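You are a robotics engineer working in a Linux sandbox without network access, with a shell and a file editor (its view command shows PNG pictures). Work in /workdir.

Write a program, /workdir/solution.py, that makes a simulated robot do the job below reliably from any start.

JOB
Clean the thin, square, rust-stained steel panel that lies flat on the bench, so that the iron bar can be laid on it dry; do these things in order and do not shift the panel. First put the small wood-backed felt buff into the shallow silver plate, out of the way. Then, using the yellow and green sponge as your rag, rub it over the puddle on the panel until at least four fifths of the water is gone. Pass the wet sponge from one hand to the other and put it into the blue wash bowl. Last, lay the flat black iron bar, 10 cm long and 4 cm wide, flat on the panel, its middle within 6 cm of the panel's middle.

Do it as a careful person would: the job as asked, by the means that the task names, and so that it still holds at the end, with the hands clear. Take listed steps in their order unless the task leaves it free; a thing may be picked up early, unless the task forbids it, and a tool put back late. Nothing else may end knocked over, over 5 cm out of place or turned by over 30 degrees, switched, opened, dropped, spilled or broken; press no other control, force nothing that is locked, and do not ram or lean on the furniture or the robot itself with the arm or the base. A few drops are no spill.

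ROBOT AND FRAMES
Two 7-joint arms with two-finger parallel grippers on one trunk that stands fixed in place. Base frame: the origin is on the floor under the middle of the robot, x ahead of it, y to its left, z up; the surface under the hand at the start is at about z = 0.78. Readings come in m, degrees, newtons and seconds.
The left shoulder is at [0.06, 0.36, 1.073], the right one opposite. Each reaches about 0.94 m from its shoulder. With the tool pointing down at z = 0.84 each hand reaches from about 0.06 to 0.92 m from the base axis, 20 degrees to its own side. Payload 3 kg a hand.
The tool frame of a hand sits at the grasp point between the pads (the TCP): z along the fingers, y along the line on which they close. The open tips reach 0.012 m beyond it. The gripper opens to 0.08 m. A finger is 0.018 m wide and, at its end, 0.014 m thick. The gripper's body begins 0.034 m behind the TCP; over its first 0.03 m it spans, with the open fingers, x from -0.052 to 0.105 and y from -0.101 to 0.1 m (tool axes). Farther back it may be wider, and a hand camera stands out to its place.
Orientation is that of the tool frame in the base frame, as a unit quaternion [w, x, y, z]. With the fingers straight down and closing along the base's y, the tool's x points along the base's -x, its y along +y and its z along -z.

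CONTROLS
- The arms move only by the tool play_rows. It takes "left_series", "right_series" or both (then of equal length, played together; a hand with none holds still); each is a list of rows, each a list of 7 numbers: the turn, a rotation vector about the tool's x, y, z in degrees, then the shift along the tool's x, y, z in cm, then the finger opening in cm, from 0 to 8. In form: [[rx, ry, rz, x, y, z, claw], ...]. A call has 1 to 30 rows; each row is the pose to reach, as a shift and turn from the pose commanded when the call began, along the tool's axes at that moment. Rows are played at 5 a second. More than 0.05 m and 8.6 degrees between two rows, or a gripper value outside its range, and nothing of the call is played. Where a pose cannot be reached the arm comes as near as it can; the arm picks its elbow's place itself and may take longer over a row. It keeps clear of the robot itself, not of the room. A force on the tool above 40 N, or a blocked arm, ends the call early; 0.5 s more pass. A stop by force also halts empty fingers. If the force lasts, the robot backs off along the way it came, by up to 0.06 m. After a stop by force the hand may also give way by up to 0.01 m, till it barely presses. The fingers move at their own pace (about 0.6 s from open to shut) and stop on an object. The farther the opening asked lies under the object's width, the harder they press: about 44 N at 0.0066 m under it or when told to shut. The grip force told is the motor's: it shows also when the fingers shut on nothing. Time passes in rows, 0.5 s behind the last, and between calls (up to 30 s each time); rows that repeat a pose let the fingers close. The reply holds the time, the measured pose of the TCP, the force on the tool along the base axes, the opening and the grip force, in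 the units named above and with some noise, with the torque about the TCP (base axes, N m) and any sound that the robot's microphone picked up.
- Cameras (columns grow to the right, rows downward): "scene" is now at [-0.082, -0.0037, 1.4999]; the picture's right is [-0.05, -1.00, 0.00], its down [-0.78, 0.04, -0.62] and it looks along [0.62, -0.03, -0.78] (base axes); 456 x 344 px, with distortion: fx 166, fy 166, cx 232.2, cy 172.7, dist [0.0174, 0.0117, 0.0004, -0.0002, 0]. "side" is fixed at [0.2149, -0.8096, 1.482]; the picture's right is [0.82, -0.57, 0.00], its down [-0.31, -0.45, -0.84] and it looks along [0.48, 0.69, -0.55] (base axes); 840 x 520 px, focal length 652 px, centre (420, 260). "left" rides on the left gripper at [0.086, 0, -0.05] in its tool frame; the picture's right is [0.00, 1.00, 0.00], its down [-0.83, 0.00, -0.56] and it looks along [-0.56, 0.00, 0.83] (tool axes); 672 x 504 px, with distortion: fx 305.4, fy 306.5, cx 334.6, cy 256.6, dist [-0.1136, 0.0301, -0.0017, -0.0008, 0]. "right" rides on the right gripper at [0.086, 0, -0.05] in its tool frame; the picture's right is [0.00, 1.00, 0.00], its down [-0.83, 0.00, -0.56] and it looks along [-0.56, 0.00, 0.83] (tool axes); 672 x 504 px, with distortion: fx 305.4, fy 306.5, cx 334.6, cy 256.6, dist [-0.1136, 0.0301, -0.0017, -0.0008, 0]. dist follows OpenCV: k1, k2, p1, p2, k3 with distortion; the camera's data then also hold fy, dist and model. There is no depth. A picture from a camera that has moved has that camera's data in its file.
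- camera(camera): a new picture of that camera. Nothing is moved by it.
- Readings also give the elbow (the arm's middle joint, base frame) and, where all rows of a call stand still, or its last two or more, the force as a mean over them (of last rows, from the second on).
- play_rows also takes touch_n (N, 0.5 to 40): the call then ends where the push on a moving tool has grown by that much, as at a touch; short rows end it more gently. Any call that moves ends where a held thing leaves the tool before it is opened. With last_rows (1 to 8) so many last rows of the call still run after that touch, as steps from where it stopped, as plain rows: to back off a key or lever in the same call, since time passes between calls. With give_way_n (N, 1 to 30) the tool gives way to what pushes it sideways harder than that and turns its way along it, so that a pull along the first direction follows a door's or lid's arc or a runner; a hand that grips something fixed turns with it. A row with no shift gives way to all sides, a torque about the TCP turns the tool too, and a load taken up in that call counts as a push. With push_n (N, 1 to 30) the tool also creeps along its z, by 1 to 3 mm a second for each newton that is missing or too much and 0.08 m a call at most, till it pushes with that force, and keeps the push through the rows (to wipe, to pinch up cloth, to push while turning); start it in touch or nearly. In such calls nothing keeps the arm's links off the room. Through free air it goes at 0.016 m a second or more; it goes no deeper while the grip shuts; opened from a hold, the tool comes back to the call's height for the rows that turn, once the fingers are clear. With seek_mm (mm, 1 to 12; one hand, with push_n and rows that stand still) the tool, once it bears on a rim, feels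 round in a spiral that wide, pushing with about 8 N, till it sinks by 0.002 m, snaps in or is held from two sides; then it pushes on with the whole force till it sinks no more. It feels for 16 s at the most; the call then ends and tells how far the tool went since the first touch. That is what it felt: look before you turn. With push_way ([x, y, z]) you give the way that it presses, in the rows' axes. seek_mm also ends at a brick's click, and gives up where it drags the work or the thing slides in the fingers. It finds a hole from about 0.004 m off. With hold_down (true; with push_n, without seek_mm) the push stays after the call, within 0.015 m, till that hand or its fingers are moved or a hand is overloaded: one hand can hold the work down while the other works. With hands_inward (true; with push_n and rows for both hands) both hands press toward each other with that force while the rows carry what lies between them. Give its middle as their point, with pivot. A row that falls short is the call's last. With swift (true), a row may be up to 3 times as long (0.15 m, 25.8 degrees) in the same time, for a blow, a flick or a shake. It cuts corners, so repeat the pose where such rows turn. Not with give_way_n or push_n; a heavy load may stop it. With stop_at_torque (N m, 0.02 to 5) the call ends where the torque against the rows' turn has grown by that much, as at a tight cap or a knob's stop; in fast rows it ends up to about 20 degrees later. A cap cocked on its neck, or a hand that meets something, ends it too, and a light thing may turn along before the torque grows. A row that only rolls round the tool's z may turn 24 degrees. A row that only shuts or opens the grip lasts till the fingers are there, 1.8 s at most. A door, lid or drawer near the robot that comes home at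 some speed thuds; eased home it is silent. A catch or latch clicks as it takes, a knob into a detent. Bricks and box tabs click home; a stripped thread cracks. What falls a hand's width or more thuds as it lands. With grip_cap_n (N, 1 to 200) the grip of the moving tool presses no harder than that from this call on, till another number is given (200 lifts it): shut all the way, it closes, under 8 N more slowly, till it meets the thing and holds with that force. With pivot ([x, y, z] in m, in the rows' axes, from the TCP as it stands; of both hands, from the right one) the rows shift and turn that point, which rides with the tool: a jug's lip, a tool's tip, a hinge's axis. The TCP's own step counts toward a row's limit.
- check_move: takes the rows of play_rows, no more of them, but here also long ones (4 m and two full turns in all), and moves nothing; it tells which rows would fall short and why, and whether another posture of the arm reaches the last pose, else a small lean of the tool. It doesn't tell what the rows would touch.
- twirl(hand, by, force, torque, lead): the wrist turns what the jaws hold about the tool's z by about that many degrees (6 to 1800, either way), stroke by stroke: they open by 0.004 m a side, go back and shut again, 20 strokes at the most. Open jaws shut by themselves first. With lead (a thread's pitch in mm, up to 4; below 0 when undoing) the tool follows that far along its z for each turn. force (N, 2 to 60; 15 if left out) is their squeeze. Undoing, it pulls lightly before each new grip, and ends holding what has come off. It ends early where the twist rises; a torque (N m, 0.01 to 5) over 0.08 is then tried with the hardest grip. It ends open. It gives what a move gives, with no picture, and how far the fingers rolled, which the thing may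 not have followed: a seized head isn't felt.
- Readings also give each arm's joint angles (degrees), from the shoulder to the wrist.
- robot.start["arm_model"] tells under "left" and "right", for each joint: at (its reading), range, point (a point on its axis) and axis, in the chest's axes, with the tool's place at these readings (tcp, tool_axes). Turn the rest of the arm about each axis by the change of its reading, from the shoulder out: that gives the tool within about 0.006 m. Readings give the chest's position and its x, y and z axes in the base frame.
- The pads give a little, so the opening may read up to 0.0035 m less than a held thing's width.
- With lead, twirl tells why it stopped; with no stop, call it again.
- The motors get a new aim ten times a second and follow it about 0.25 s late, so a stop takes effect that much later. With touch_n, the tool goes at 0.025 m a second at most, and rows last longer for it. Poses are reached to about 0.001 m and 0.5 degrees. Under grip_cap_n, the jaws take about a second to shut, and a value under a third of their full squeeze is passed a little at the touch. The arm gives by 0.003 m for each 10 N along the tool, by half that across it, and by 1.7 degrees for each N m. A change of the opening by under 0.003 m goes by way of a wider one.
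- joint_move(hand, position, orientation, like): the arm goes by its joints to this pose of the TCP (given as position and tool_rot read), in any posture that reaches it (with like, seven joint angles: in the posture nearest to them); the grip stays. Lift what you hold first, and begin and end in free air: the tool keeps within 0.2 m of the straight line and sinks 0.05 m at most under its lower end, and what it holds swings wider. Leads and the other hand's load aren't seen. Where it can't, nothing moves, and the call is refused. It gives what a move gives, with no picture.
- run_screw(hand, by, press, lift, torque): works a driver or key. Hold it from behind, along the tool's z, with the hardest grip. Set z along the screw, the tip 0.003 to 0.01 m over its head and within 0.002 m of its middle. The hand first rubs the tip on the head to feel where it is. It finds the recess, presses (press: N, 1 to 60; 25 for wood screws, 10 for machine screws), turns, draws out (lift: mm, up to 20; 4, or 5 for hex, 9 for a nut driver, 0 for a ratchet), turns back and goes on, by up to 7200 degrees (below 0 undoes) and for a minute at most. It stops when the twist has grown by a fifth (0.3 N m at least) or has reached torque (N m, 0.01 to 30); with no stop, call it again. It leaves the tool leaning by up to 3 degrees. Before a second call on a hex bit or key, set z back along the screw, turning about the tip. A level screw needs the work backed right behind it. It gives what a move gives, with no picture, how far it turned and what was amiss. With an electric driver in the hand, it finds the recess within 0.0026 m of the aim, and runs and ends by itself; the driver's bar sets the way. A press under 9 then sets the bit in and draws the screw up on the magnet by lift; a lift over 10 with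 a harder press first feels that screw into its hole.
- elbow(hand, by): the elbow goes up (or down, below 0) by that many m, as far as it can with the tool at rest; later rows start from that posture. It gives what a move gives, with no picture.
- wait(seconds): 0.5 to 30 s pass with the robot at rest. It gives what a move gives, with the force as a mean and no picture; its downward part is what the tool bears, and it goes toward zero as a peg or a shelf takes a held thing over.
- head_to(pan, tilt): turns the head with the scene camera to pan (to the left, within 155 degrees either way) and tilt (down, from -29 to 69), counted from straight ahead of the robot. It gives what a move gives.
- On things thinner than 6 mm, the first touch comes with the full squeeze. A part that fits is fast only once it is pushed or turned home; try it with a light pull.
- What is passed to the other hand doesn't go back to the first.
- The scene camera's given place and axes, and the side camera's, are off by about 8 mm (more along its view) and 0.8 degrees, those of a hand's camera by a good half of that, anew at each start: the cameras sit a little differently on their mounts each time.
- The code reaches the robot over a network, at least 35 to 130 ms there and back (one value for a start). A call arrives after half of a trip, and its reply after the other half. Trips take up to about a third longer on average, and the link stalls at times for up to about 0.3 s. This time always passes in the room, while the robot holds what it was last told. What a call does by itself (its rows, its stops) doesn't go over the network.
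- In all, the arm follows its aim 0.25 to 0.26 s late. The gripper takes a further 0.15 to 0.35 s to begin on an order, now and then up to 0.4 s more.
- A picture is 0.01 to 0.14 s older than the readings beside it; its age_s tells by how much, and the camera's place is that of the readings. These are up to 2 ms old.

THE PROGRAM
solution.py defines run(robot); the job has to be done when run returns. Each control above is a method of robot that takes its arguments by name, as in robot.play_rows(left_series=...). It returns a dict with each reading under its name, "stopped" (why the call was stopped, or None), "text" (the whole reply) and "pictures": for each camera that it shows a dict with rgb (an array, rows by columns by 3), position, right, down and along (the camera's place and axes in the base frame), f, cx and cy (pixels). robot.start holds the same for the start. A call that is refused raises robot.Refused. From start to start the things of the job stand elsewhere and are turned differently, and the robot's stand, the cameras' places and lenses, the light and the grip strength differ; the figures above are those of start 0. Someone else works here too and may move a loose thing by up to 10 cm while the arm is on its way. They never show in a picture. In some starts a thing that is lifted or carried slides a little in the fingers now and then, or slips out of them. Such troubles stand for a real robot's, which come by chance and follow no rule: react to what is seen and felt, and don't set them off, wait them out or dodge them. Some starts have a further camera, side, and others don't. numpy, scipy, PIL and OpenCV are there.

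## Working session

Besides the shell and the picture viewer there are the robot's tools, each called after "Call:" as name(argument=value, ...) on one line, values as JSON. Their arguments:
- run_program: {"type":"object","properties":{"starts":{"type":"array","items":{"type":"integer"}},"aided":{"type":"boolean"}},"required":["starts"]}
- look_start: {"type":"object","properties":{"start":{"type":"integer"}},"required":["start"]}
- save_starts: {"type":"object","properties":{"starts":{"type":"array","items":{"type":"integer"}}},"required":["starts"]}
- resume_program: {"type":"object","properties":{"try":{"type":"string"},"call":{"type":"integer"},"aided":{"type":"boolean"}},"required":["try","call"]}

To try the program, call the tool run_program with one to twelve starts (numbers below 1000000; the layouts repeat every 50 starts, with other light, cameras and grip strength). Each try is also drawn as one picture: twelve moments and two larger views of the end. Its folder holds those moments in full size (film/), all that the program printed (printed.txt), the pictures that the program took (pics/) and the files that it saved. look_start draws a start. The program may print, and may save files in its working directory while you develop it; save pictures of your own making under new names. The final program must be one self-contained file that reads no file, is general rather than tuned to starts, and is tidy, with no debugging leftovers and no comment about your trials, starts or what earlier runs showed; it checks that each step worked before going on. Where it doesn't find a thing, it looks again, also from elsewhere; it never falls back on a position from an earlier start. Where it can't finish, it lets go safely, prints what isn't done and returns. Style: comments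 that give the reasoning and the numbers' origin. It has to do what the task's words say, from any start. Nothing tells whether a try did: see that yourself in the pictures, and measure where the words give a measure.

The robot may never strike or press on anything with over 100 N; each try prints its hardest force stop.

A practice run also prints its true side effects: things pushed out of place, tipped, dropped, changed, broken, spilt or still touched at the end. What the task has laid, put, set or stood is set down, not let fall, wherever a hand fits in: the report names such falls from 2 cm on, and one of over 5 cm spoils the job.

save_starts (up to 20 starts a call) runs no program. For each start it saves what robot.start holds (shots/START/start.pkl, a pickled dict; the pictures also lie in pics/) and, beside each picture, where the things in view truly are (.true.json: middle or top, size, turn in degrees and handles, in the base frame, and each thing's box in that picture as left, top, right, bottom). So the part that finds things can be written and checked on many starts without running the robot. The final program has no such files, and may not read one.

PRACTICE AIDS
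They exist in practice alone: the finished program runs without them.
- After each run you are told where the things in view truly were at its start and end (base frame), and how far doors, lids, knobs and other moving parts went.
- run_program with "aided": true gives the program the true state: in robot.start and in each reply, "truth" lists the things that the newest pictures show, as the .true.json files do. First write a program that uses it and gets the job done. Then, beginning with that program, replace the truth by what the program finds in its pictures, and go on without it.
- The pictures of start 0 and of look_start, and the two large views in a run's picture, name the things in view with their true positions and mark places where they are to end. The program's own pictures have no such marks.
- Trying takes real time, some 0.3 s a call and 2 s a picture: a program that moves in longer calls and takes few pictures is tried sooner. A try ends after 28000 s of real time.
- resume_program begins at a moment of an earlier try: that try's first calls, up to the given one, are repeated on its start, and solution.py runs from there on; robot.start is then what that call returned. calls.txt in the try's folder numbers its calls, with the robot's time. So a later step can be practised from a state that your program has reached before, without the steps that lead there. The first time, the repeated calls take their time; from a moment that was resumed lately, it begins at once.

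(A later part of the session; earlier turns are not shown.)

```bash
cd /workdir && ls && cat mk.sh && wc -l src/*.py && ls runs | tail -20 && cat runs/013_start127/log.txt | head -120
```

```text
barm.py
clean.py
col.py
dbg.py
e1.py
e2.py
ev.py
ev2.py
faults.py
faults.txt
felt.py
final_a.py
inh.py
lib0.py
lib1.py
mk.sh
mont.py
per.py
pick.py
pics
pud.py
runs
shots
show.py
solution.py
src
start0
tt.py
vis.py
cd /workdir
cat src/a_head.py src/b_things.py src/c_view.py src/d_arms.py src/e_job.py > clean.py
cp clean.py per.py
if [ "$1" = final ]; then cp clean.py solution.py; else cat clean.py src/z_debug.py > solution.py; python3 faults.py >> solution.py; fi
python3 -c "import solution"
   21 src/a_head.py
  202 src/b_things.py
  198 src/c_view.py
  262 src/d_arms.py
  607 src/e_job.py
   60 src/z_debug.py
 1350 total
010_start108
010_start112
010_start117
010_start55
010_start68
011_start20
011_start21
011_start22
011_start23
011_start24
011_start25
011_start26
011_start27
011_start28
011_start29
012_start27
013_start127
013_start27
013_start70
013_start77
2.9 left n11 [] [0.3794, 0.3002, 1.2001] F[-0.4, -0.9, 0.2] w0.0799 g0.1 j[6, -43, 3, 138, 2, 85, 8] e[-0.09, 0.37, 1.36]  
5.3 right n9 [] [0.3793, -0.2997, 1.1995] F[0.6, 0.4, 0.7] w0.08 g0.2 j[5, -43, 4, 138, 3, 84, 8] e[-0.1, -0.37, 1.36]  
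   see#0 left panel [0.722 0.006 0.781] yaw 0 sc 0.88 sh0 steel d 0.70 ERR [2. 6.]
   see#0 left buff none
   see#0 left plate [0.785 0.285 0.788] yaw 0 sc 1.00 sh0 silver d 0.68 ERR [1. 6.]
   see#0 left sponge [0.579 0.445 0.796] yaw -6 sc 0.99 sh0 sponge d 0.56 ERR [4. 8.]
   see#0 left bar [ 0.485 -0.244  0.787] yaw 102 sc 0.93 sh0 iron d 0.74 ERR [3. 9.]
   see#1 right panel [ 0.712 -0.003  0.781] yaw 1 sc 0.85 sh0 steel d 0.70 ERR [-7. -3.]
   see#1 right buff none
   see#1 right plate [0.773 0.266 0.788] yaw 0 sc 0.99 sh0 silver d 0.87 ERR [-11. -13.]
   see#1 right bowl [ 0.729 -0.398  0.825] yaw 0 sc 0.92 sh0 bowl d 0.62 ERR [-1. -0.]
   see#1 right sponge none
   see#1 right bar [ 0.48  -0.257  0.787] yaw 100 sc 1.00 sh0 iron d 0.50 ERR [-2. -4.]
13.7 left n9 [] [0.4613, 0.1596, 1.0795] F[0.0, -0.1, 0.0] w0.0799 g0.1 j[10, -18, 16, 136, 6, 62, 22] e[0.03, 0.34, 1.4]  
16.3 left n9 [] [0.3792, 0.3003, 1.2008] F[-0.3, -0.8, 0.3] w0.0799 g0.2 j[6, -43, 3, 138, 2, 85, 8] e[-0.09, 0.37, 1.36]  
   see#2 left buff [ 0.414 -0.009  0.797] yaw 91 sc 0.72 sh1 wood d 0.38 ERR [-386.   61.]
   see#2 left plate [0.785 0.284 0.788] yaw 0 sc 0.86 sh0 silver d 0.55 ERR [1. 5.]
20.1 right n9 [] [0.4607, -0.1609, 1.0801] F[-0.3, 0.0, 0.2] w0.08 g0.0 j[9, -18, 17, 136, 6, 62, 22] e[0.03, -0.34, 1.4]  
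22.6 right n9 [] [0.3792, -0.2992, 1.2013] F[-0.3, 0.6, -0.2] w0.08 g0.1 j[5, -43, 4, 138, 3, 85, 8] e[-0.09, -0.37, 1.36]  
   see#3 right buff [ 0.802 -0.071  0.797] yaw 84 sc 0.91 sh0 wood d 0.55 ERR [ 2. -1.]
   see#3 right plate [0.775 0.271 0.788] yaw 0 sc 0.98 sh0 silver d 0.68 ERR [-9. -8.]
   see#3 right bowl [ 0.736 -0.404  0.825] yaw 0 sc 0.82 sh0 bowl d 0.53 ERR [ 6. -6.]
   check every row is in reach
29.4 right n21 [] [0.8005, -0.0707, 0.9299] F[0.4, 0.1, -1.2] w0.08 g0.1 j[16, 50, 10, 66, -15, 57, 35] e[0.34, -0.27, 1.21]  
   see#4 right buff [ 0.8   -0.07   0.797] yaw 91 sc 0.99 sh0 wood d 0.19 ERR [-0. -0.]
31.5 right n5 [] [0.7994, -0.0707, 0.8507] F[0.3, 0.2, 0.3] w0.08 g0.1 j[15, 56, 10, 67, -16, 48, 29] e[0.35, -0.26, 1.18]  
   see#5 right buff [ 0.802 -0.069  0.797] yaw 89 sc 1.00 sh0 wood d 0.13 ERR [2. 1.]
33.2 right n3 [] [0.8027, -0.0692, 0.8382] F[0.0, 1.0, 0.5] w0.08 g0.0 j[16, 58, 10, 65, -16, 48, 30] e[0.35, -0.26, 1.17]  
35.8 right n10 [('touch_n', 3)] [0.8022, -0.0687, 0.8041] F[-0.6, -0.5, 0.0] w0.08 g0.0 j[16, 62, 9, 64, -16, 46, 30] e[0.36, -0.26, 1.15]  
37.6 right n3 [] [0.8022, -0.0688, 0.8041] F[0.5, 0.5, -0.3] w0.0513 g42.7 j[16, 62, 9, 64, -16, 46, 30] e[0.36, -0.26, 1.15]  
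39.2 right n5 [] [0.8013, -0.07, 0.849] F[-0.5, -0.8, 0.8] w0.0513 g43.2 j[16, 57, 9, 66, -15, 49, 30] e[0.35, -0.26, 1.18]  
   check every row is in reach
   check every row is in reach
42.9 right n14 [] [0.5999, -0.1978, 0.8479] F[-0.6, 1.1, 0.3] w0.0513 g42.8 j[14, 21, 3, 130, -18, 21, 47] e[0.25, -0.31, 1.34]  
44.1 right n3 [] [0.6011, -0.2001, 0.8398] F[-0.6, -0.6, 0.1] w0.0513 g42.9 j[12, 22, 4, 130, -19, 20, 48] e[0.25, -0.31, 1.33]  
47.4 right n17 [('touch_n', 3)] [0.5998, -0.2, 0.8028] F[0.8, 0.4, 0.8] w0.0513 g43.2 j[14, 28, 2, 129, -21, 16, 50] e[0.27, -0.31, 1.32] stopped in row 13 (right hand): the force on the tool changed by as much as was asked; the commanded pose now lies on the row's line, as far along as the tool got 
48.8 right n2 [] [0.5998, -0.1999, 0.8028] F[0.5, 0.0, 1.0] w0.0775 g0.2 j[14, 28, 2, 129, -21, 16, 50] e[0.27, -0.31, 1.32]  
50.8 right n7 [] [0.6003, -0.2007, 0.9302] F[0.4, 0.3, 0.2] w0.0775 g0.0 j[10, 11, 7, 130, -12, 31, 42] e[0.2, -0.33, 1.37]  
51.7 right n2 [] [0.6003, -0.2007, 0.9302] F[0.6, -0.3, 0.6] w0.0775 g0.0 j[10, 11, 7, 130, -12, 31, 42] e[0.2, -0.33, 1.37]  
55.4 right n15 [] [0.3794, -0.3011, 1.2004] F[-0.5, 0.2, -0.5] w0.0775 g0.0 j[10, -43, 0, 138, 0, 84, 10] e[-0.09, -0.39, 1.36]  
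   see#6 left panel [0.72  0.006 0.781] yaw 0 sc 0.87 sh0 steel d 0.70 ERR [1. 6.]
   see#6 left buff [ 0.6   -0.194  0.797] yaw 254 sc 0.97 sh0 wood d 0.74 ERR [2. 6.]
   see#6 left plate [0.785 0.285 0.788] yaw 0 sc 1.00 sh0 silver d 0.68 ERR [1. 6.]
   see#6 left sponge [0.578 0.445 0.796] yaw 174 sc 0.99 sh0 sponge d 0.56 ERR [3. 8.]
   see#6 left bar [ 0.483 -0.244  0.787] yaw 98 sc 0.93 sh0 iron d 0.74 ERR [1. 9.]
   see#7 right panel [ 0.714 -0.004  0.781] yaw 0 sc 0.88 sh0 steel d 0.70 ERR [-6. -4.]
   see#7 right buff [ 0.596 -0.202  0.797] yaw 74 sc 0.95 sh0 wood d 0.55 ERR [-2. -2.]
   see#7 right plate [0.774 0.265 0.788] yaw 0 sc 0.99 sh0 silver d 0.88 ERR [-10. -14.]
   see#7 right bowl [ 0.728 -0.4    0.825] yaw 0 sc 0.92 sh0 bowl d 0.62 ERR [-2. -2.]
   see#7 right sponge none
   see#7 right bar [ 0.479 -0.258  0.787] yaw 98 sc 1.00 sh0 iron d 0.50 ERR [-3. -5.]
   check every row is in reach
65.1 left n24 [] [0.5949, -0.2018, 0.9295] F[1.3, -1.0, -0.6] w0.0799 g0.0 j[32, 50, 19, 68, -6, 59, -58] e[0.29, 0.18, 1.22]  
   see#8 left buff [ 0.601 -0.202  0.797] yaw 76 sc 1.00 sh0 wood d 0.19 ERR [ 3. -2.]
67.2 left n5 [] [0.6008, -0.2022, 0.8511] F[-1.2, 0.0, 0.2] w0.0799 g0.1 j[33, 56, 18, 68, -7, 52, -58] e[0.31, 0.17, 1.18]  
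   see#9 left buff [ 0.6   -0.203  0.797] yaw 74 sc 1.00 sh0 wood d 0.13 ERR [ 2. -3.]
68.9 left n3 [] [0.5999, -0.203, 0.8392] F[0.8, -0.5, 0.5] w0.0799 g0.1 j[33, 58, 18, 67, -8, 52, -58] e[0.31, 0.17, 1.17]  
71.5 left n10 [('touch_n', 3)] [0.601, -0.2034, 0.8034] F[0.0, 0.9, -0.2] w0.0799 g0.0 j[34, 62, 17, 65, -8, 50, -59] e[0.31, 0.17, 1.15]  
73.3 left n3 [] [0.6008, -0.2035, 0.8034] F[-0.4, 0.1, 1.0] w0.0334 g43.4 j[34, 62, 17, 65, -8, 50, -60] e[0.31, 0.17, 1.15]  
75.5 left n5 [] [0.6004, -0.2021, 0.8483] F[1.4, -0.4, 0.2] w0.0 g29.6 j[33, 57, 18, 67, -8, 53, -59] e[0.3, 0.17, 1.18] stopped in row 5 (left hand): the held thing left the tool; the commanded pose is now the measured one 
>>> trouble: the buff is not in the left hand
77.3 left n2 [] [0.6004, -0.2021, 0.8483] F[0.4, -0.1, 0.4] w0.0793 g0.1 j[33, 57, 18, 67, -8, 53, -59] e[0.3, 0.17, 1.18]  
78.9 left n5 [] [0.603, -0.2032, 0.9298] F[0.8, 0.6, 0.5] w0.0793 g0.1 j[32, 51, 19, 65, -7, 61, -59] e[0.3, 0.18, 1.21]  
84.3 left n24 [] [0.3772, 0.3009, 1.2004] F[0.6, 0.1, -0.1] w0.0793 g0.0 j[4, -43, 4, 138, 3, 85, 7] e[-0.1, 0.37, 1.36]  
   see#10 left panel [0.721 0.006 0.781] yaw 0 sc 0.88 sh0 steel d 0.70 ERR [1. 6.]
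   see#10 left buff [ 0.6   -0.198  0.797] yaw 259 sc 0.97 sh0 wood d 0.74 ERR [3. 7.]
   see#10 left plate [0.785 0.285 0.788] yaw 0 sc 1.00 sh0 silver d 0.68 ERR [1. 6.]
   see#10 left sponge [0.579 0.445 0.796] yaw -6 sc 1.00 sh0 sponge d 0.56 ERR [4. 8.]
   see#10 left bar [ 0.485 -0.245  0.787] yaw 102 sc 0.95 sh0 iron d 0.74 ERR [3. 8.]
   see#11 right panel [ 0.714 -0.004  0.781] yaw 0 sc 0.88 sh0 steel d 0.70 ERR [-6. -4.]
   see#11 right buff [ 0.594 -0.208  0.797] yaw 259 sc 0.96 sh0 wood d 0.55 ERR [-3. -3.]
   see#11 right plate [0.774 0.266 0.788] yaw 0 sc 0.99 sh0 silver d 0.88 ERR [-10. -13.]
   see#11 right bowl [ 0.727 -0.398  0.825] yaw 0 sc 0.92 sh0 bowl d 0.62 ERR [-3. -0.]
   see#11 right sponge none
   see#11 right bar [ 0.479 -0.257  0.787] yaw 100 sc 1.00 sh0 iron d 0.50 ERR [-3. -4.]
   check every row is in reach
93.4 left n23 [] [0.5966, -0.2065, 0.9277] F[0.1, 0.2, 0.5] w0.0793 g0.0 j[32, 50, 20, 68, -8, 59, -52] e[0.29, 0.18, 1.21]  
   see#12 left bowl [ 0.737 -0.407  0.825] yaw 0 sc 0.79 sh0 bowl d 0.35 ERR [ 7. -9.]
   see#12 left buff [ 0.601 -0.208  0.797] yaw 81 sc 1.00 sh0 wood d 0.19 ERR [ 4. -3.]
95.6 left n5 [] [0.5984, -0.207, 0.8524] F[0.5, -0.3, -0.2] w0.0793 g0.0 j[33, 57, 19, 68, -10, 52, -51] e[0.31, 0.17, 1.18]  
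   see#13 left buff [ 0.6   -0.209  0.797] yaw 259 sc 1.00 sh0 wood d 0.13 ERR [ 3. -4.]
97.3 left n3 [] [0.6005, -0.2085, 0.8382] F[0.4, 0.6, 0.6] w0.0793 g0.0 j[33, 59, 19, 66, -10, 52, -53] e[0.31, 0.17, 1.17]  
99.9 left n10 [('touch_n', 3)] [0.6, -0.2115, 0.8036] F[-0.2, 0.0, 0.6] w0.0793 g0.0 j[34, 63, 19, 63, -10, 50, -54] e[0.31, 0.16, 1.15]  
101.9 left n3 [] [0.6002, -0.2112, 0.8035] F[-0.3, 0.9, 0.2] w0.0334 g42.8 j[34, 63, 18, 64, -10, 50, -53] e[0.31, 0.16, 1.15]  
103.5 left n5 [] [0.6007, -0.2118, 0.8479] F[0.1, 0.4, -0.8] w0.0 g33.6 j[33, 59, 19, 65, -10, 53, -53] e[0.31, 0.17, 1.17]  
>>> trouble: the buff is not in the left hand
105.1 left n2 [] [0.6008, -0.2118, 0.8479] F[-0.1, 0.0, -0.2] w0.0799 g0.1 j[33, 59, 19, 65, -10, 53, -53] e[0.31, 0.17, 1.17]  
106.7 left n5 [] [0.5997, -0.2094, 0.9299] F[-0.7, -0.6, 0.3] w0.0799 g0.0 j[32, 51, 20, 66, -9, 60, -53] e[0.29, 0.18, 1.21]  
112.1 left n24 [] [0.3826, 0.302, 1.1988] F[-0.2, 0.2, -0.4] w0.0799 g0.0 j[5, -42, 4, 138, 3, 84, 7] e[-0.09, 0.37, 1.36]  
   see#14 left panel [0.722 0.005 0.781] yaw 0 sc 0.87 sh0 steel d 0.70 ERR [2. 5.]
   see#14 left buff [ 0.604 -0.2    0.797] yaw 77 sc 0.97 sh0 wood d 0.74 ERR [2. 7.]
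   see#14 left plate [0.785 0.285 0.788] yaw 0 sc 1.00 sh0 silver d 0.67 ERR [1. 6.]
   see#14 left sponge [0.578 0.446 0.796] yaw -6 sc 1.00 sh0 sponge d 0.55 ERR [3. 9.]
   see#14 left bar [ 0.483 -0.244  0.787] yaw 98 sc 0.93 sh0 iron d 0.74 ERR [1. 9.]
   see#14 left bar [ 0.484 -0.243  0.787] yaw 102 sc 0.94 sh0 shaded_iron d 0.74 ERR [ 2. 10.]
   see#15 right panel [ 0.714 -0.004  0.781] yaw 0 sc 0.88 sh0 steel d 0.70 ERR [-6. -4.]
   see#15 right buff [ 0.599 -0.21   0.797] yaw 78 sc 0.97 sh0 wood d 0.55 ERR [-3. -3.]
   see#15 right plate [0.774 0.266 0.788] yaw 0 sc 0.99 sh0 silver d 0.88 ERR [-10. -13.]
   see#15 right bowl [ 0.73  -0.4    0.825] yaw 0 sc 0.92 sh0 bowl d 0.62 ERR [-0. -2.]
   see#15 right sponge none
   see#15 right bar [ 0.479 -0.257  0.787] yaw 101 sc 1.00 sh0 iron d 0.50 ERR [-3. -4.]
   check every row is in reach
123.0 left n24 [] [0.5969, -0.2108, 0.9288] F[0.8, 0.1, 0.3] w0.0799 g0.0 j[30, 49, 20, 72, 1, 52, -60] e[0.3, 0.19, 1.22]  
   see#16 left bowl [ 0.74  -0.41   0.825] yaw 0 sc 0.82 sh0 bowl d 0.34 ERR [ 10. -12.]
   see#16 left buff [ 0.606 -0.209  0.797] yaw 81 sc 1.00 sh0 wood d 0.18 ERR [ 4. -2.]
125.2 left n5 [] [0.6055, -0.209, 0.8523] F[-0.1, -0.6, -0.3] w0.0799 g0.0 j[31, 56, 18, 71, 0, 45, -59] e[0.31, 0.18, 1.18]  
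   see#17 left buff [ 0.604 -0.211  0.797] yaw 79 sc 1.00 sh0 wood d 0.13 ERR [ 2. -4.]
126.8 left n3 [] [0.603, -0.2106, 0.8372] F[0.1, 0.1, 0.0] w0.0799 g0.0 j[31, 57, 19, 71, 0, 44, -60] e[0.31, 0.18, 1.18]  
129.4 left n10 [('touch_n', 3)] [0.605, -0.2113, 0.8026] F[0.1, 0.7, 0.3] w0.0799 g0.1 j[32, 62, 18, 69, 0, 42, -61] e[0.32, 0.17, 1.16]  
131.2 left n3 [] [0.6052, -0.2114, 0.8029] F[0.4, 0.6, 0.5] w0.0335 g43.0 j[32, 62, 18, 68, -1, 43, -61] e[0.31, 0.17, 1.15]  
132.8 left n5 [] [0.6043, -0.2102, 0.8477] F[-0.5, 1.1, -0.2] w0.0335 g43.2 j[31, 56, 19, 71, 0, 45, -60] e[0.31, 0.18, 1.18]  
   check every row is in reach
   check every row is in reach
139.0 left n27 [] [0.7869, 0.2828, 0.8514] F[-0.1, 0.2, -0.3] w0.0335 g42.8 j[5, 42, 1, 96, 15, 27, -37] e[0.33, 0.34, 1.26]  
   see#18 left plate [0.786 0.283 0.788] yaw 0 sc 0.88 sh0 silver d 0.13 ERR [2. 4.]
140.6 left n3 [] [0.7857, 0.2827, 0.8425] F[0.5, 0.3, -0.1] w0.0335 g43.6 j[4, 42, 1, 97, 16, 25, -38] e[0.33, 0.34, 1.25]  
143.6 left n17 [('touch_n', 3)] [0.7853, 0.2824, 0.8082] F[-0.3, 0.4, 0.0] w0.0335 g43.2 j[4, 46, 2, 96, 16, 23, -38] e[0.34, 0.34, 1.23] stopped in row 12 (left hand): the force on the tool changed by as much as was asked; the commanded pose now lies on the row's line, as far along as the tool got 
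144.8 left n2 [] [0.7853, 0.2824, 0.8082] F[-0.1, 0.1, 0.1] w0.0595 g0.0 j[4, 46, 2, 96, 16, 23, -38] e[0.34, 0.34, 1.23]  
146.8 left n7 [] [0.7846, 0.2839, 0.9293] F[-0.4, -0.5, 0.4] w0.0595 g0.1 j[5, 33, 0, 98, 14, 33, -35] e[0.3, 0.34, 1.29]  
148.2 left n2 [] [0.7846, 0.2839, 0.9293] F[-0.1, -0.4, 0.7] w0.08 g0.1 j[5, 33, 0, 98, 14, 33, -35] e[0.3, 0.34, 1.29]  
```

```bash
cd /workdir && sh mk.sh final && wc -l solution.py && sed -n 1,430p solution.py
```

```text
1290 solution.py
"""Clean the steel panel and lay the iron bar on it.

Steps, in the task's order: buff into the silver plate, puddle wiped up with the
sponge, sponge passed from the left hand to the right and put into the wash bowl,
bar laid on the panel.  Things are found in the hand cameras' pictures by fitting
their outlines.  Every step is a loop of look, act and look again, so a thing that
was moved or has slipped is found anew and fetched again.

Lengths are in metres and angles in degrees, in the base frame unless noted.
"""
import itertools
from dataclasses import dataclass, replace

import cv2
import numpy as np
from scipy import ndimage
from scipy.spatial.transform import Rotation

BENCH_Z = 0.78                                  # from the task
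WORK_AREA = ((0.26, 0.98), (-0.72, 0.68))       # x and y: the bench within the arms' reach
UP = np.array([0.0, 0.0, 1.0])


# ---------------------------------------------------------------- geometry

def turn(axis, degrees):
    return Rotation.from_euler(axis, degrees, degrees=True).as_matrix()


def box(xs, ys, zs):
    return np.array(list(itertools.product(xs, ys, zs)), float)


def rounded_rectangle(length, width, radius):
    """Points round the outline, anticlockwise, with the length along x."""
    arcs = []
    for quarter, sign in enumerate(((1, 1), (-1, 1), (-1, -1), (1, -1))):
        angles = np.radians(90 * quarter + np.linspace(4, 86, 7))
        middle = np.multiply(sign, (length / 2 - radius, width / 2 - radius))
        arcs.append(middle + radius * np.c_[np.cos(angles), np.sin(angles)])
    return np.vstack(arcs)


def along_outline(polygon, count):
    """Evenly spaced points on an anticlockwise polygon, and its outward normals there."""
    edges = np.roll(polygon, -1, axis=0) - polygon
    lengths = np.linalg.norm(edges, axis=1) + 1e-9
    ends = np.cumsum(lengths)
    at = (np.arange(count) + 0.5) / count * ends[-1]
    i = np.searchsorted(ends, at)
    tangents = edges[i] / lengths[i, None]
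    points = polygon[i] + tangents * (at - ends[i] + lengths[i])[:, None]
    return points, tangents[:, ::-1] * (1, -1)


def climb(score, start, steps, halvings=4):
    """Pattern search for the nearest maximum of score."""
    best, steps = np.array(start, float), np.array(steps, float)
    value = score(best)
    for _ in range(halvings):
        for _ in range(12):
            before = value
            for move in np.vstack([np.diag(steps), -np.diag(steps)]):
                there = score(best + move)
                if there > value:
                    best, value = best + move, there
            if value == before:
                break
        steps = steps / 2
    return best


# ---------------------------------------------------------------- the things

@dataclass(frozen=True)
class Shape:
    """A rounded block as it lies.  Only the part above `plain` shows the thing's colour."""
    length: float
    width: float
    height: float
    radius: float
    plain: float = 0.0
    taper: float = 1.0          # size of the foot relative to the top
    foot: float = BENCH_Z

    @property
    def is_round(self):
        return 2 * self.radius >= self.length

    def vertices(self):
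        """Vertices of the coloured part, about the block's middle."""
        top = rounded_rectangle(self.length, self.width, self.radius)
        heights = np.ones(len(top))
        return np.vstack([np.c_[top, heights * self.height / 2],
                          np.c_[top * self.taper, heights * (self.plain - self.height / 2)]])


@dataclass(frozen=True)
class Kind:
    name: str
    shapes: tuple       # the usual way of lying first, then those after a tumble
    cue: object         # View -> (map that rises by 1 across the outline, where the colour fits)
    gap: float          # how far inside and outside the outline the map is compared


# The cues work on log colour ratios against the bench (View.light, .red, .blue), which
# cancels exposure and colour cast.  Each is scaled to about half the thing's usual contrast.

def steel_cue(view):
    """The panel is darker than the bench by about 1, and nearly grey."""
    return -view.light / 0.45, (view.light < -0.3) & (abs(view.blue - view.red) < 0.3)


def iron_cue(view):
    """The bar is darker than the bench by 0.5 (where it gleams) to 1.7, and grey."""
    grey = (abs(view.red) < 0.15) & (abs(view.blue) < 0.2)
    # The cap keeps dark patches on other dark things from counting.
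    return np.minimum(-view.light, 0.85) / 0.35, (view.light < -0.25) & grey


def shaded_iron_cue(view):
    """The same without the cap, for a bench that is itself in shadow."""
    return -view.light / 0.35, iron_cue(view)[1]


def iron_on_steel_cue(view):
    """The bar is greener than the panel by 0.05.  Rust and mottling trade red for blue and cancel."""
    green = -cv2.GaussianBlur(view.red + view.blue, (0, 0), 1.5)
    # The second term sets the bright bench level with the panel, for a bar across the panel's edge.
    return (green - 0.08 * np.clip(view.light + 0.8, 0, 0.7)) / 0.03, iron_cue(view)[1]


def wood_cue(view):
    """The buff's back is warmer by 0.35; it is far less yellow than the sponge."""
    warm = view.red - view.blue
    return warm / 0.2, (warm > 0.15) & (view.red > 0.04) & (view.blue > -0.42)


def felt_cue(view):
    """The felt has the bench's hue, a little cooler, and is brighter than it by 0.15."""
    return view.light / 0.12, (view.light > -0.8) & (abs(view.red + 0.012) < 0.025) & (abs(view.blue - 0.02) < 0.05)


def silver_cue(view):
    """The plate is about as bright as the cream bench, but cooler by 0.08."""
    cool = view.blue - view.red
    return cool / 0.04, (view.light > -0.6) & (cool > 0.0) & (cool < 0.3)


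def sponge_cue(view):
    """The scourer lacks 0.5 of red, and the foam lacks more than that of blue."""
    green = np.where(view.blue < 0.0, -view.red, 0.0)
    colour = np.maximum(green, -view.blue - 0.15)
    return colour / 0.2, colour > 0.2


def soaked_sponge_cue(view):
    """Soaked, its colours are dull, but it still has 0.4 or more less blue than the bowl's water."""
    return -view.blue / 0.2, view.blue < 0.0


def bowl_cue(view):
    """The bowl is cooler by 0.6; the test on blue keeps the green scourer out."""
    cool = view.blue - view.red
    return cool / 0.25, (cool > 0.25) & (view.blue > 0.08)


# Sizes: the bar's from the task, the others as measured on the things.
PANEL = Kind("panel", (Shape(0.265, 0.265, 0.0015, 0.002),), steel_cue, 0.012)
BAR = Kind("bar", (Shape(0.1, 0.042, 0.014, 0.002),), iron_cue, 0.006)
BUFF = Kind("buff", (Shape(0.052, 0.034, 0.034, 0.005, plain=0.013),
                     Shape(0.052, 0.022, 0.034, 0.003),
                     Shape(0.034, 0.022, 0.052, 0.003)), wood_cue, 0.006)
PLATE = Kind("plate", (Shape(0.16, 0.16, 0.016, 0.08, taper=0.6),), silver_cue, 0.009)
SPONGE = Kind("sponge", (Shape(0.096, 0.064, 0.032, 0.009),
                         Shape(0.096, 0.032, 0.064, 0.005),
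                         Shape(0.064, 0.032, 0.096, 0.005)), sponge_cue, 0.007)
BOWL = Kind("bowl", (Shape(0.226, 0.226, 0.09, 0.113, taper=0.8),), bowl_cue, 0.012)
KINDS = (PANEL, BUFF, PLATE, BOWL, SPONGE, BAR)

# In the bowl the sponge floats 16 mm above the bench, with only its top out of the water.
AFLOAT = replace(SPONGE.shapes[0], plain=0.028, foot=BENCH_Z + 0.016)
# Of a buff that has tumbled onto its back, little but the felt's face shows.
UPTURNED = Shape(0.049, 0.031, 0.034, 0.002, plain=0.033)

# Other looks that a thing has in certain places, and is only sought with there:
# (the look, the thing whose footprint is the place, a margin round that footprint).
GUISES = {
    BUFF: ((replace(BUFF, shapes=(UPTURNED,), cue=felt_cue), BUFF, 0.15),),
    BAR: ((replace(BAR, cue=shaded_iron_cue), BAR, 0.0),
          (replace(BAR, cue=iron_on_steel_cue, gap=0.008), PANEL, 0.03)),
    SPONGE: ((replace(SPONGE, shapes=(AFLOAT,), cue=soaked_sponge_cue), BOWL, -0.03),)}


@dataclass(frozen=True)
class Spot:
    """Where a thing was seen.  yaw is the direction of its length."""
    kind: Kind
    shape: Shape
    middle: np.ndarray
    yaw: float
    score: float = 0.0

    @property
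    def top(self):
        return self.middle[2] + self.shape.height / 2

    def apart(self, other):
        return float(np.linalg.norm(self.middle[:2] - other.middle[:2]))

    def outside(self, points):
        """Level distance of points from the footprint, below zero within it."""
        shape = self.shape
        local = abs((points[..., :2] - self.middle[:2]) @ turn("z", self.yaw)[:2, :2])
        beyond = local - (shape.length / 2 - shape.radius, shape.width / 2 - shape.radius)
        return (np.linalg.norm(np.maximum(beyond, 0), axis=-1)
                + np.minimum(beyond.max(axis=-1), 0) - shape.radius)

    def clearance(self, points):
        """Distance of the nearest of the points from the thing, below zero within it."""
        beside, above = self.outside(points), points[..., 2] - self.top
        return float((np.hypot(np.maximum(beside, 0), np.maximum(above, 0))
                      + np.minimum(np.maximum(beside, above), 0)).min())


# ---------------------------------------------------------------- seeing

class View:
    """One picture, with the parts that the robot itself hides marked as unseen."""

    GRID = 0.004        # cell of the coarse search; below every Kind.gap
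    GOOD = 0.62         # share of full contrast that an outline needs to count as found
    SEEN = 0.55         # share of an outline that has to be in plain view
    STEEP = 25          # least angle between a line of sight and the bench

    def __init__(self, picture, hidden=()):
        self.eye = np.asarray(picture["position"], float)
        self.axes = np.array([picture["right"], picture["down"], picture["along"]], float)
        self.focal = np.array([picture["f"], picture.get("fy", picture["f"])])
        self.centre = np.array([picture["cx"], picture["cy"]])
        self.dist = np.asarray(picture.get("dist", np.zeros(5)), float)
        # The blur removes grain; the offset keeps the log quiet in the blacks.
        rgb = cv2.GaussianBlur(np.asarray(picture["rgb"], np.float32), (0, 0), 1.0) + 4
        blocked = np.zeros(rgb.shape[:2], np.uint8)
        for points in hidden:
            pixels = self.project(points)
            pixels = pixels[np.isfinite(pixels[:, 0])]
            if len(pixels) > 2:
                cv2.fillConvexPoly(blocked, cv2.convexHull(pixels.astype(np.int32)), 1)
        self.unseen = np.where(blocked, np.nan, 0).astype(np.float32)
        ratios = np.log(rgb / self._bench_colour(rgb)).astype(np.float32)
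        self.light = ratios.mean(axis=2)
        self.red = ratios[..., 0] - ratios[..., 1]
        self.blue = ratios[..., 2] - ratios[..., 1]

    def project(self, points):
        """Pixels of points (OpenCV's lens model); NaN for those far outside the view."""
        local = (points - self.eye) @ self.axes.T
        depth = np.where(local[..., 2] > 0.005, local[..., 2], np.nan)
        x, y = local[..., 0] / depth, local[..., 1] / depth
        k1, k2, p1, p2, k3 = self.dist
        r2 = x * x + y * y
        held = np.minimum(r2, 3.0)      # the polynomial only holds out to the picture's corners
        radial = 1 + held * (k1 + held * (k2 + held * k3))
        bent = np.stack([x * radial + 2 * p1 * x * y + p2 * (r2 + 2 * x * x),
                         y * radial + p1 * (r2 + 2 * y * y) + 2 * p2 * x * y], axis=-1)
        return np.where(r2[..., None] < 100, bent * self.focal + self.centre, np.nan)

    @staticmethod
    def sample(image, pixels):
        pixels = np.nan_to_num(pixels, nan=-9.0).astype(np.float32)
        return cv2.remap(image, pixels, None, cv2.INTER_LINEAR, borderValue=(np.nan,) * 3)

    def from_above(self, image, xs, ys, z):
        """The image resampled on a level grid, indexed [x, y]; NaN where unseen."""
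        grid = np.stack(np.meshgrid(xs, ys, [z], indexing="ij"), axis=-1)[:, :, 0]
        return self.sample(image, self.project(grid))

    def _bench_colour(self, rgb):
        """The bench is the bright, weakly coloured majority of the work area."""
        xs, ys = (np.arange(low, high, 0.01) for low, high in WORK_AREA)
        colours = self.from_above(rgb + self.unseen[..., None], xs, ys, BENCH_Z).reshape(-1, 3)
        colours = colours[np.isfinite(colours[:, 0])]
        if len(colours) < 20:
            colours = rgb.reshape(-1, 3)
        level = colours.mean(axis=1)
        bright = level >= 0.7 * np.percentile(level, 90)
        usable = bright & (colours.max(axis=1) < 254) & (colours.min(axis=1) > 0.75 * level)
        return np.median(colours[usable if usable.sum() > 20 else bright], axis=0)

    def bench_edge(self):
        """The x at which the bench begins: the steepest rise from the dark floor, summed along the edge."""
        xs, ys = np.arange(0.2, 0.55, 0.01), self.eye[1] + np.arange(-0.25, 0.25, 0.01)
        strip = self.from_above(np.clip(self.light, -1, 0) + self.unseen, xs, ys, BENCH_Z)
        return xs[np.nansum(strip[2:] - strip[:-2], axis=1).argmax() + 1]

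    def maps(self, cue):
        """The cue as read inside an outline, where a wrong colour counts against it, and outside."""
        rise, fits = cue(self)
        outer = rise.astype(np.float32) + self.unseen
        return np.where(fits, outer, outer - 50).astype(np.float32), outer

    def contrast(self, maps, vertices, gap):
        """How well a convex body's outline matches: (mean contrast, share of it in view)."""
        pixels = self.project(vertices)
        if not np.isfinite(pixels).all():
            return 0.0, 0.0
        hull = cv2.convexHull(pixels.astype(np.float32))[:, 0]
        points, normals = along_outline(hull, 72)
        reach = gap * self.focal[0] / np.linalg.norm(vertices.mean(axis=0) - self.eye)
        # Three distances give the score a peak, where one would give a plateau.
        offsets = np.maximum(reach * np.array([0.3, 0.6, 1.0]), 1.5)[:, None, None] * normals
        rise = self.sample(maps[0], points - offsets) - self.sample(maps[1], points + offsets)
        seen = np.isfinite(rise)
        if not seen.any():
            return 0.0, 0.0
        return float(np.clip(rise[seen], -0.3, 1).mean()), float(seen.mean())

    def merit(self, maps, vertices, gap):
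        """Contrast with the unseen part taken as middling, so that a fit cannot hide in it."""
        mean, seen = self.contrast(maps, vertices, gap)
        return mean * seen + 0.45 * (1 - seen)

    def _candidates(self, maps, kind, shape, zone, margin):
        """The best few (x, y, yaw) for the shape's top face, from a search of the whole area."""
        cell = self.GRID * (2 if shape.width > 0.2 else 1)
        pad = int((shape.length * 0.71 + kind.gap) / cell) + 2
        xs, ys = (np.arange(low - pad * cell, high + pad * cell, cell) for low, high in WORK_AREA)
        inner, outer = (self.from_above(m, xs, ys, shape.foot + shape.height) for m in maps)
        rows, columns = len(xs) - 2 * pad, len(ys) - 2 * pad
        points, normals = along_outline(rounded_rectangle(shape.length, shape.width, shape.radius), 24)
        # One yaw step moves the shape's ends by about the gap.
        period = 90 if shape.length == shape.width else 180
        step = min(np.degrees(2.2 * kind.gap / shape.length), 15)
        yaws = [0.0] if shape.is_round else np.arange(0, period, step)
        totals = np.zeros((len(yaws), rows, columns), np.float32)
        for total, yaw in zip(totals, yaws):
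            spin = turn("z", yaw)[:2, :2].T
            ins, outs = (np.round((points + side * kind.gap * normals) @ spin / cell).astype(int) + pad
                         for side in (-1, 1))
            for (i, j), (k, m) in zip(ins, outs):
                rise = inner[i:i + rows, j:j + columns] - outer[k:k + rows, m:m + columns]
                total += np.minimum(np.fmax(rise, 0), 1)
        best = totals.max(axis=0) / len(points)
        places = box(xs[pad:-pad], ys[pad:-pad], [shape.foot]).reshape(rows, columns, 3)
        # At a grazing angle, things far behind the bench would pass for things on it.
        sight = self.eye - places
        best[sight[..., 2] < np.sin(np.radians(self.STEEP)) * np.linalg.norm(sight, axis=-1)] = 0
        if zone:
            best[zone.outside(places) > margin] = 0
        for _ in range(3):
            i, j = np.unravel_index(best.argmax(), best.shape)
            if best[i, j] < 0.3:
                return
            yield xs[i + pad], ys[j + pad], yaws[totals[:, i, j].argmax()]
            near = int(0.7 * shape.width / cell)
            best[max(i - near, 0):i + near + 1, max(j - near, 0):j + near + 1] = 0

    def _refine(self, maps, kind, shape, guess):
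        """Fit the whole outline in perspective.  The scale takes up the camera's error in range."""
        vertices = shape.vertices()
        z = shape.foot + shape.height / 2

        def placed(p):
            return vertices * p[3] @ turn("z", p[2]).T + (p[0], p[1], z)

        def score(p, gap=kind.gap):
            return self.merit(maps, placed(p), gap) - 8 * (p[3] - 1) ** 2

        # Seen aslant, a side adds to the top face and the guess is rough.  So the place is
        # settled first, with a wide gap, and the yaw is then tried all round once more.
        p = climb(lambda xy: score((*xy, guess[2], 1.0), 2 * kind.gap), guess[:2], [kind.gap] * 2, halvings=2)
        starts = [(*p, guess[2] + more, 1.0) for more in range(0, 1 if shape.is_round else 180, 15)]
        yaw_step = 0.0 if shape.is_round else np.degrees(2 * kind.gap / shape.length)
        p = climb(score, max(starts, key=score), (kind.gap, kind.gap, yaw_step, 0.04))
        mean, seen = self.contrast(maps, placed(p), kind.gap)
        if mean < self.GOOD or seen < self.SEEN:
            return None
        return Spot(kind, shape, np.array([p[0], p[1], z]), p[2], score(p))

    def find(self, kind, zone=None, margin=0.0):
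        """The best match for a thing, or None.  A zone (a Spot) limits the search to its footprint."""
        maps = self.maps(kind.cue)
        best = None
        for shape in kind.shapes:
            for guess in self._candidates(maps, kind, shape, zone, margin):
                spot = self._refine(maps, kind, shape, guess)
                # A tumbled shape has to fit clearly better than the usual one.
                if spot and (not best or spot.score > best.score + 0.05 * (shape != best.shape)):
                    best = spot
            if best and best.score > 0.85:
                break
        return best

    def water(self, panel):
        """The puddles, largest first, each as the (x, y) of its square millimetres; None if hidden.

        The dry steel is bluer where it is darker.  With that trend and the lighting's taken
        out it scatters by 0.02, while water is bluer by 0.14: the threshold lies halfway.
        """
        span = np.arange(-0.19, 0.19, 0.001)
        xs, ys = panel.middle[0] + span, panel.middle[1] + span
        light, cool = (self.from_above(image + self.unseen, xs, ys, panel.top)
                       for image in (self.light, self.blue - self.red))
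        grid = np.stack(np.meshgrid(xs, ys, indexing="ij"), axis=-1)
        on_panel = panel.outside(grid) < -0.012      # clear of the edge's colour fringe
        seen = on_panel & np.isfinite(light)
        if seen.sum() < 0.9 * on_panel.sum():
            return None
        u, v = ((grid - panel.middle[:2])[seen] / 0.13).T
        terms = np.c_[np.ones_like(u), light[seen], u, v, u * u, u * v, v * v]
        plain = np.ones(len(u), bool)
        for _ in range(5):      # robust fit: water and rust drop out as outliers
            excess = cool[seen] - terms @ np.linalg.lstsq(terms[plain], cool[seen][plain], rcond=None)[0]
            plain = abs(excess) < 3 * np.median(abs(excess[plain]))
        image = np.zeros(seen.shape, np.float32)
        image[seen] = excess
        wet = ndimage.binary_opening(cv2.medianBlur(image, 5) > 0.075, np.ones((4, 4)))
        # Rust that shows through the water leaves holes.
        labels, count = ndimage.label(ndimage.binary_fill_holes(ndimage.binary_closing(wet, np.ones((7, 7)))))
        return sorted((grid[labels == n + 1] for n in range(count)), key=len, reverse=True)


# ---------------------------------------------------------------- the arms

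class Trouble(Exception):
    """An attempt went wrong; a fresh look and another attempt may mend it."""


class OutOfReach(Trouble):
```

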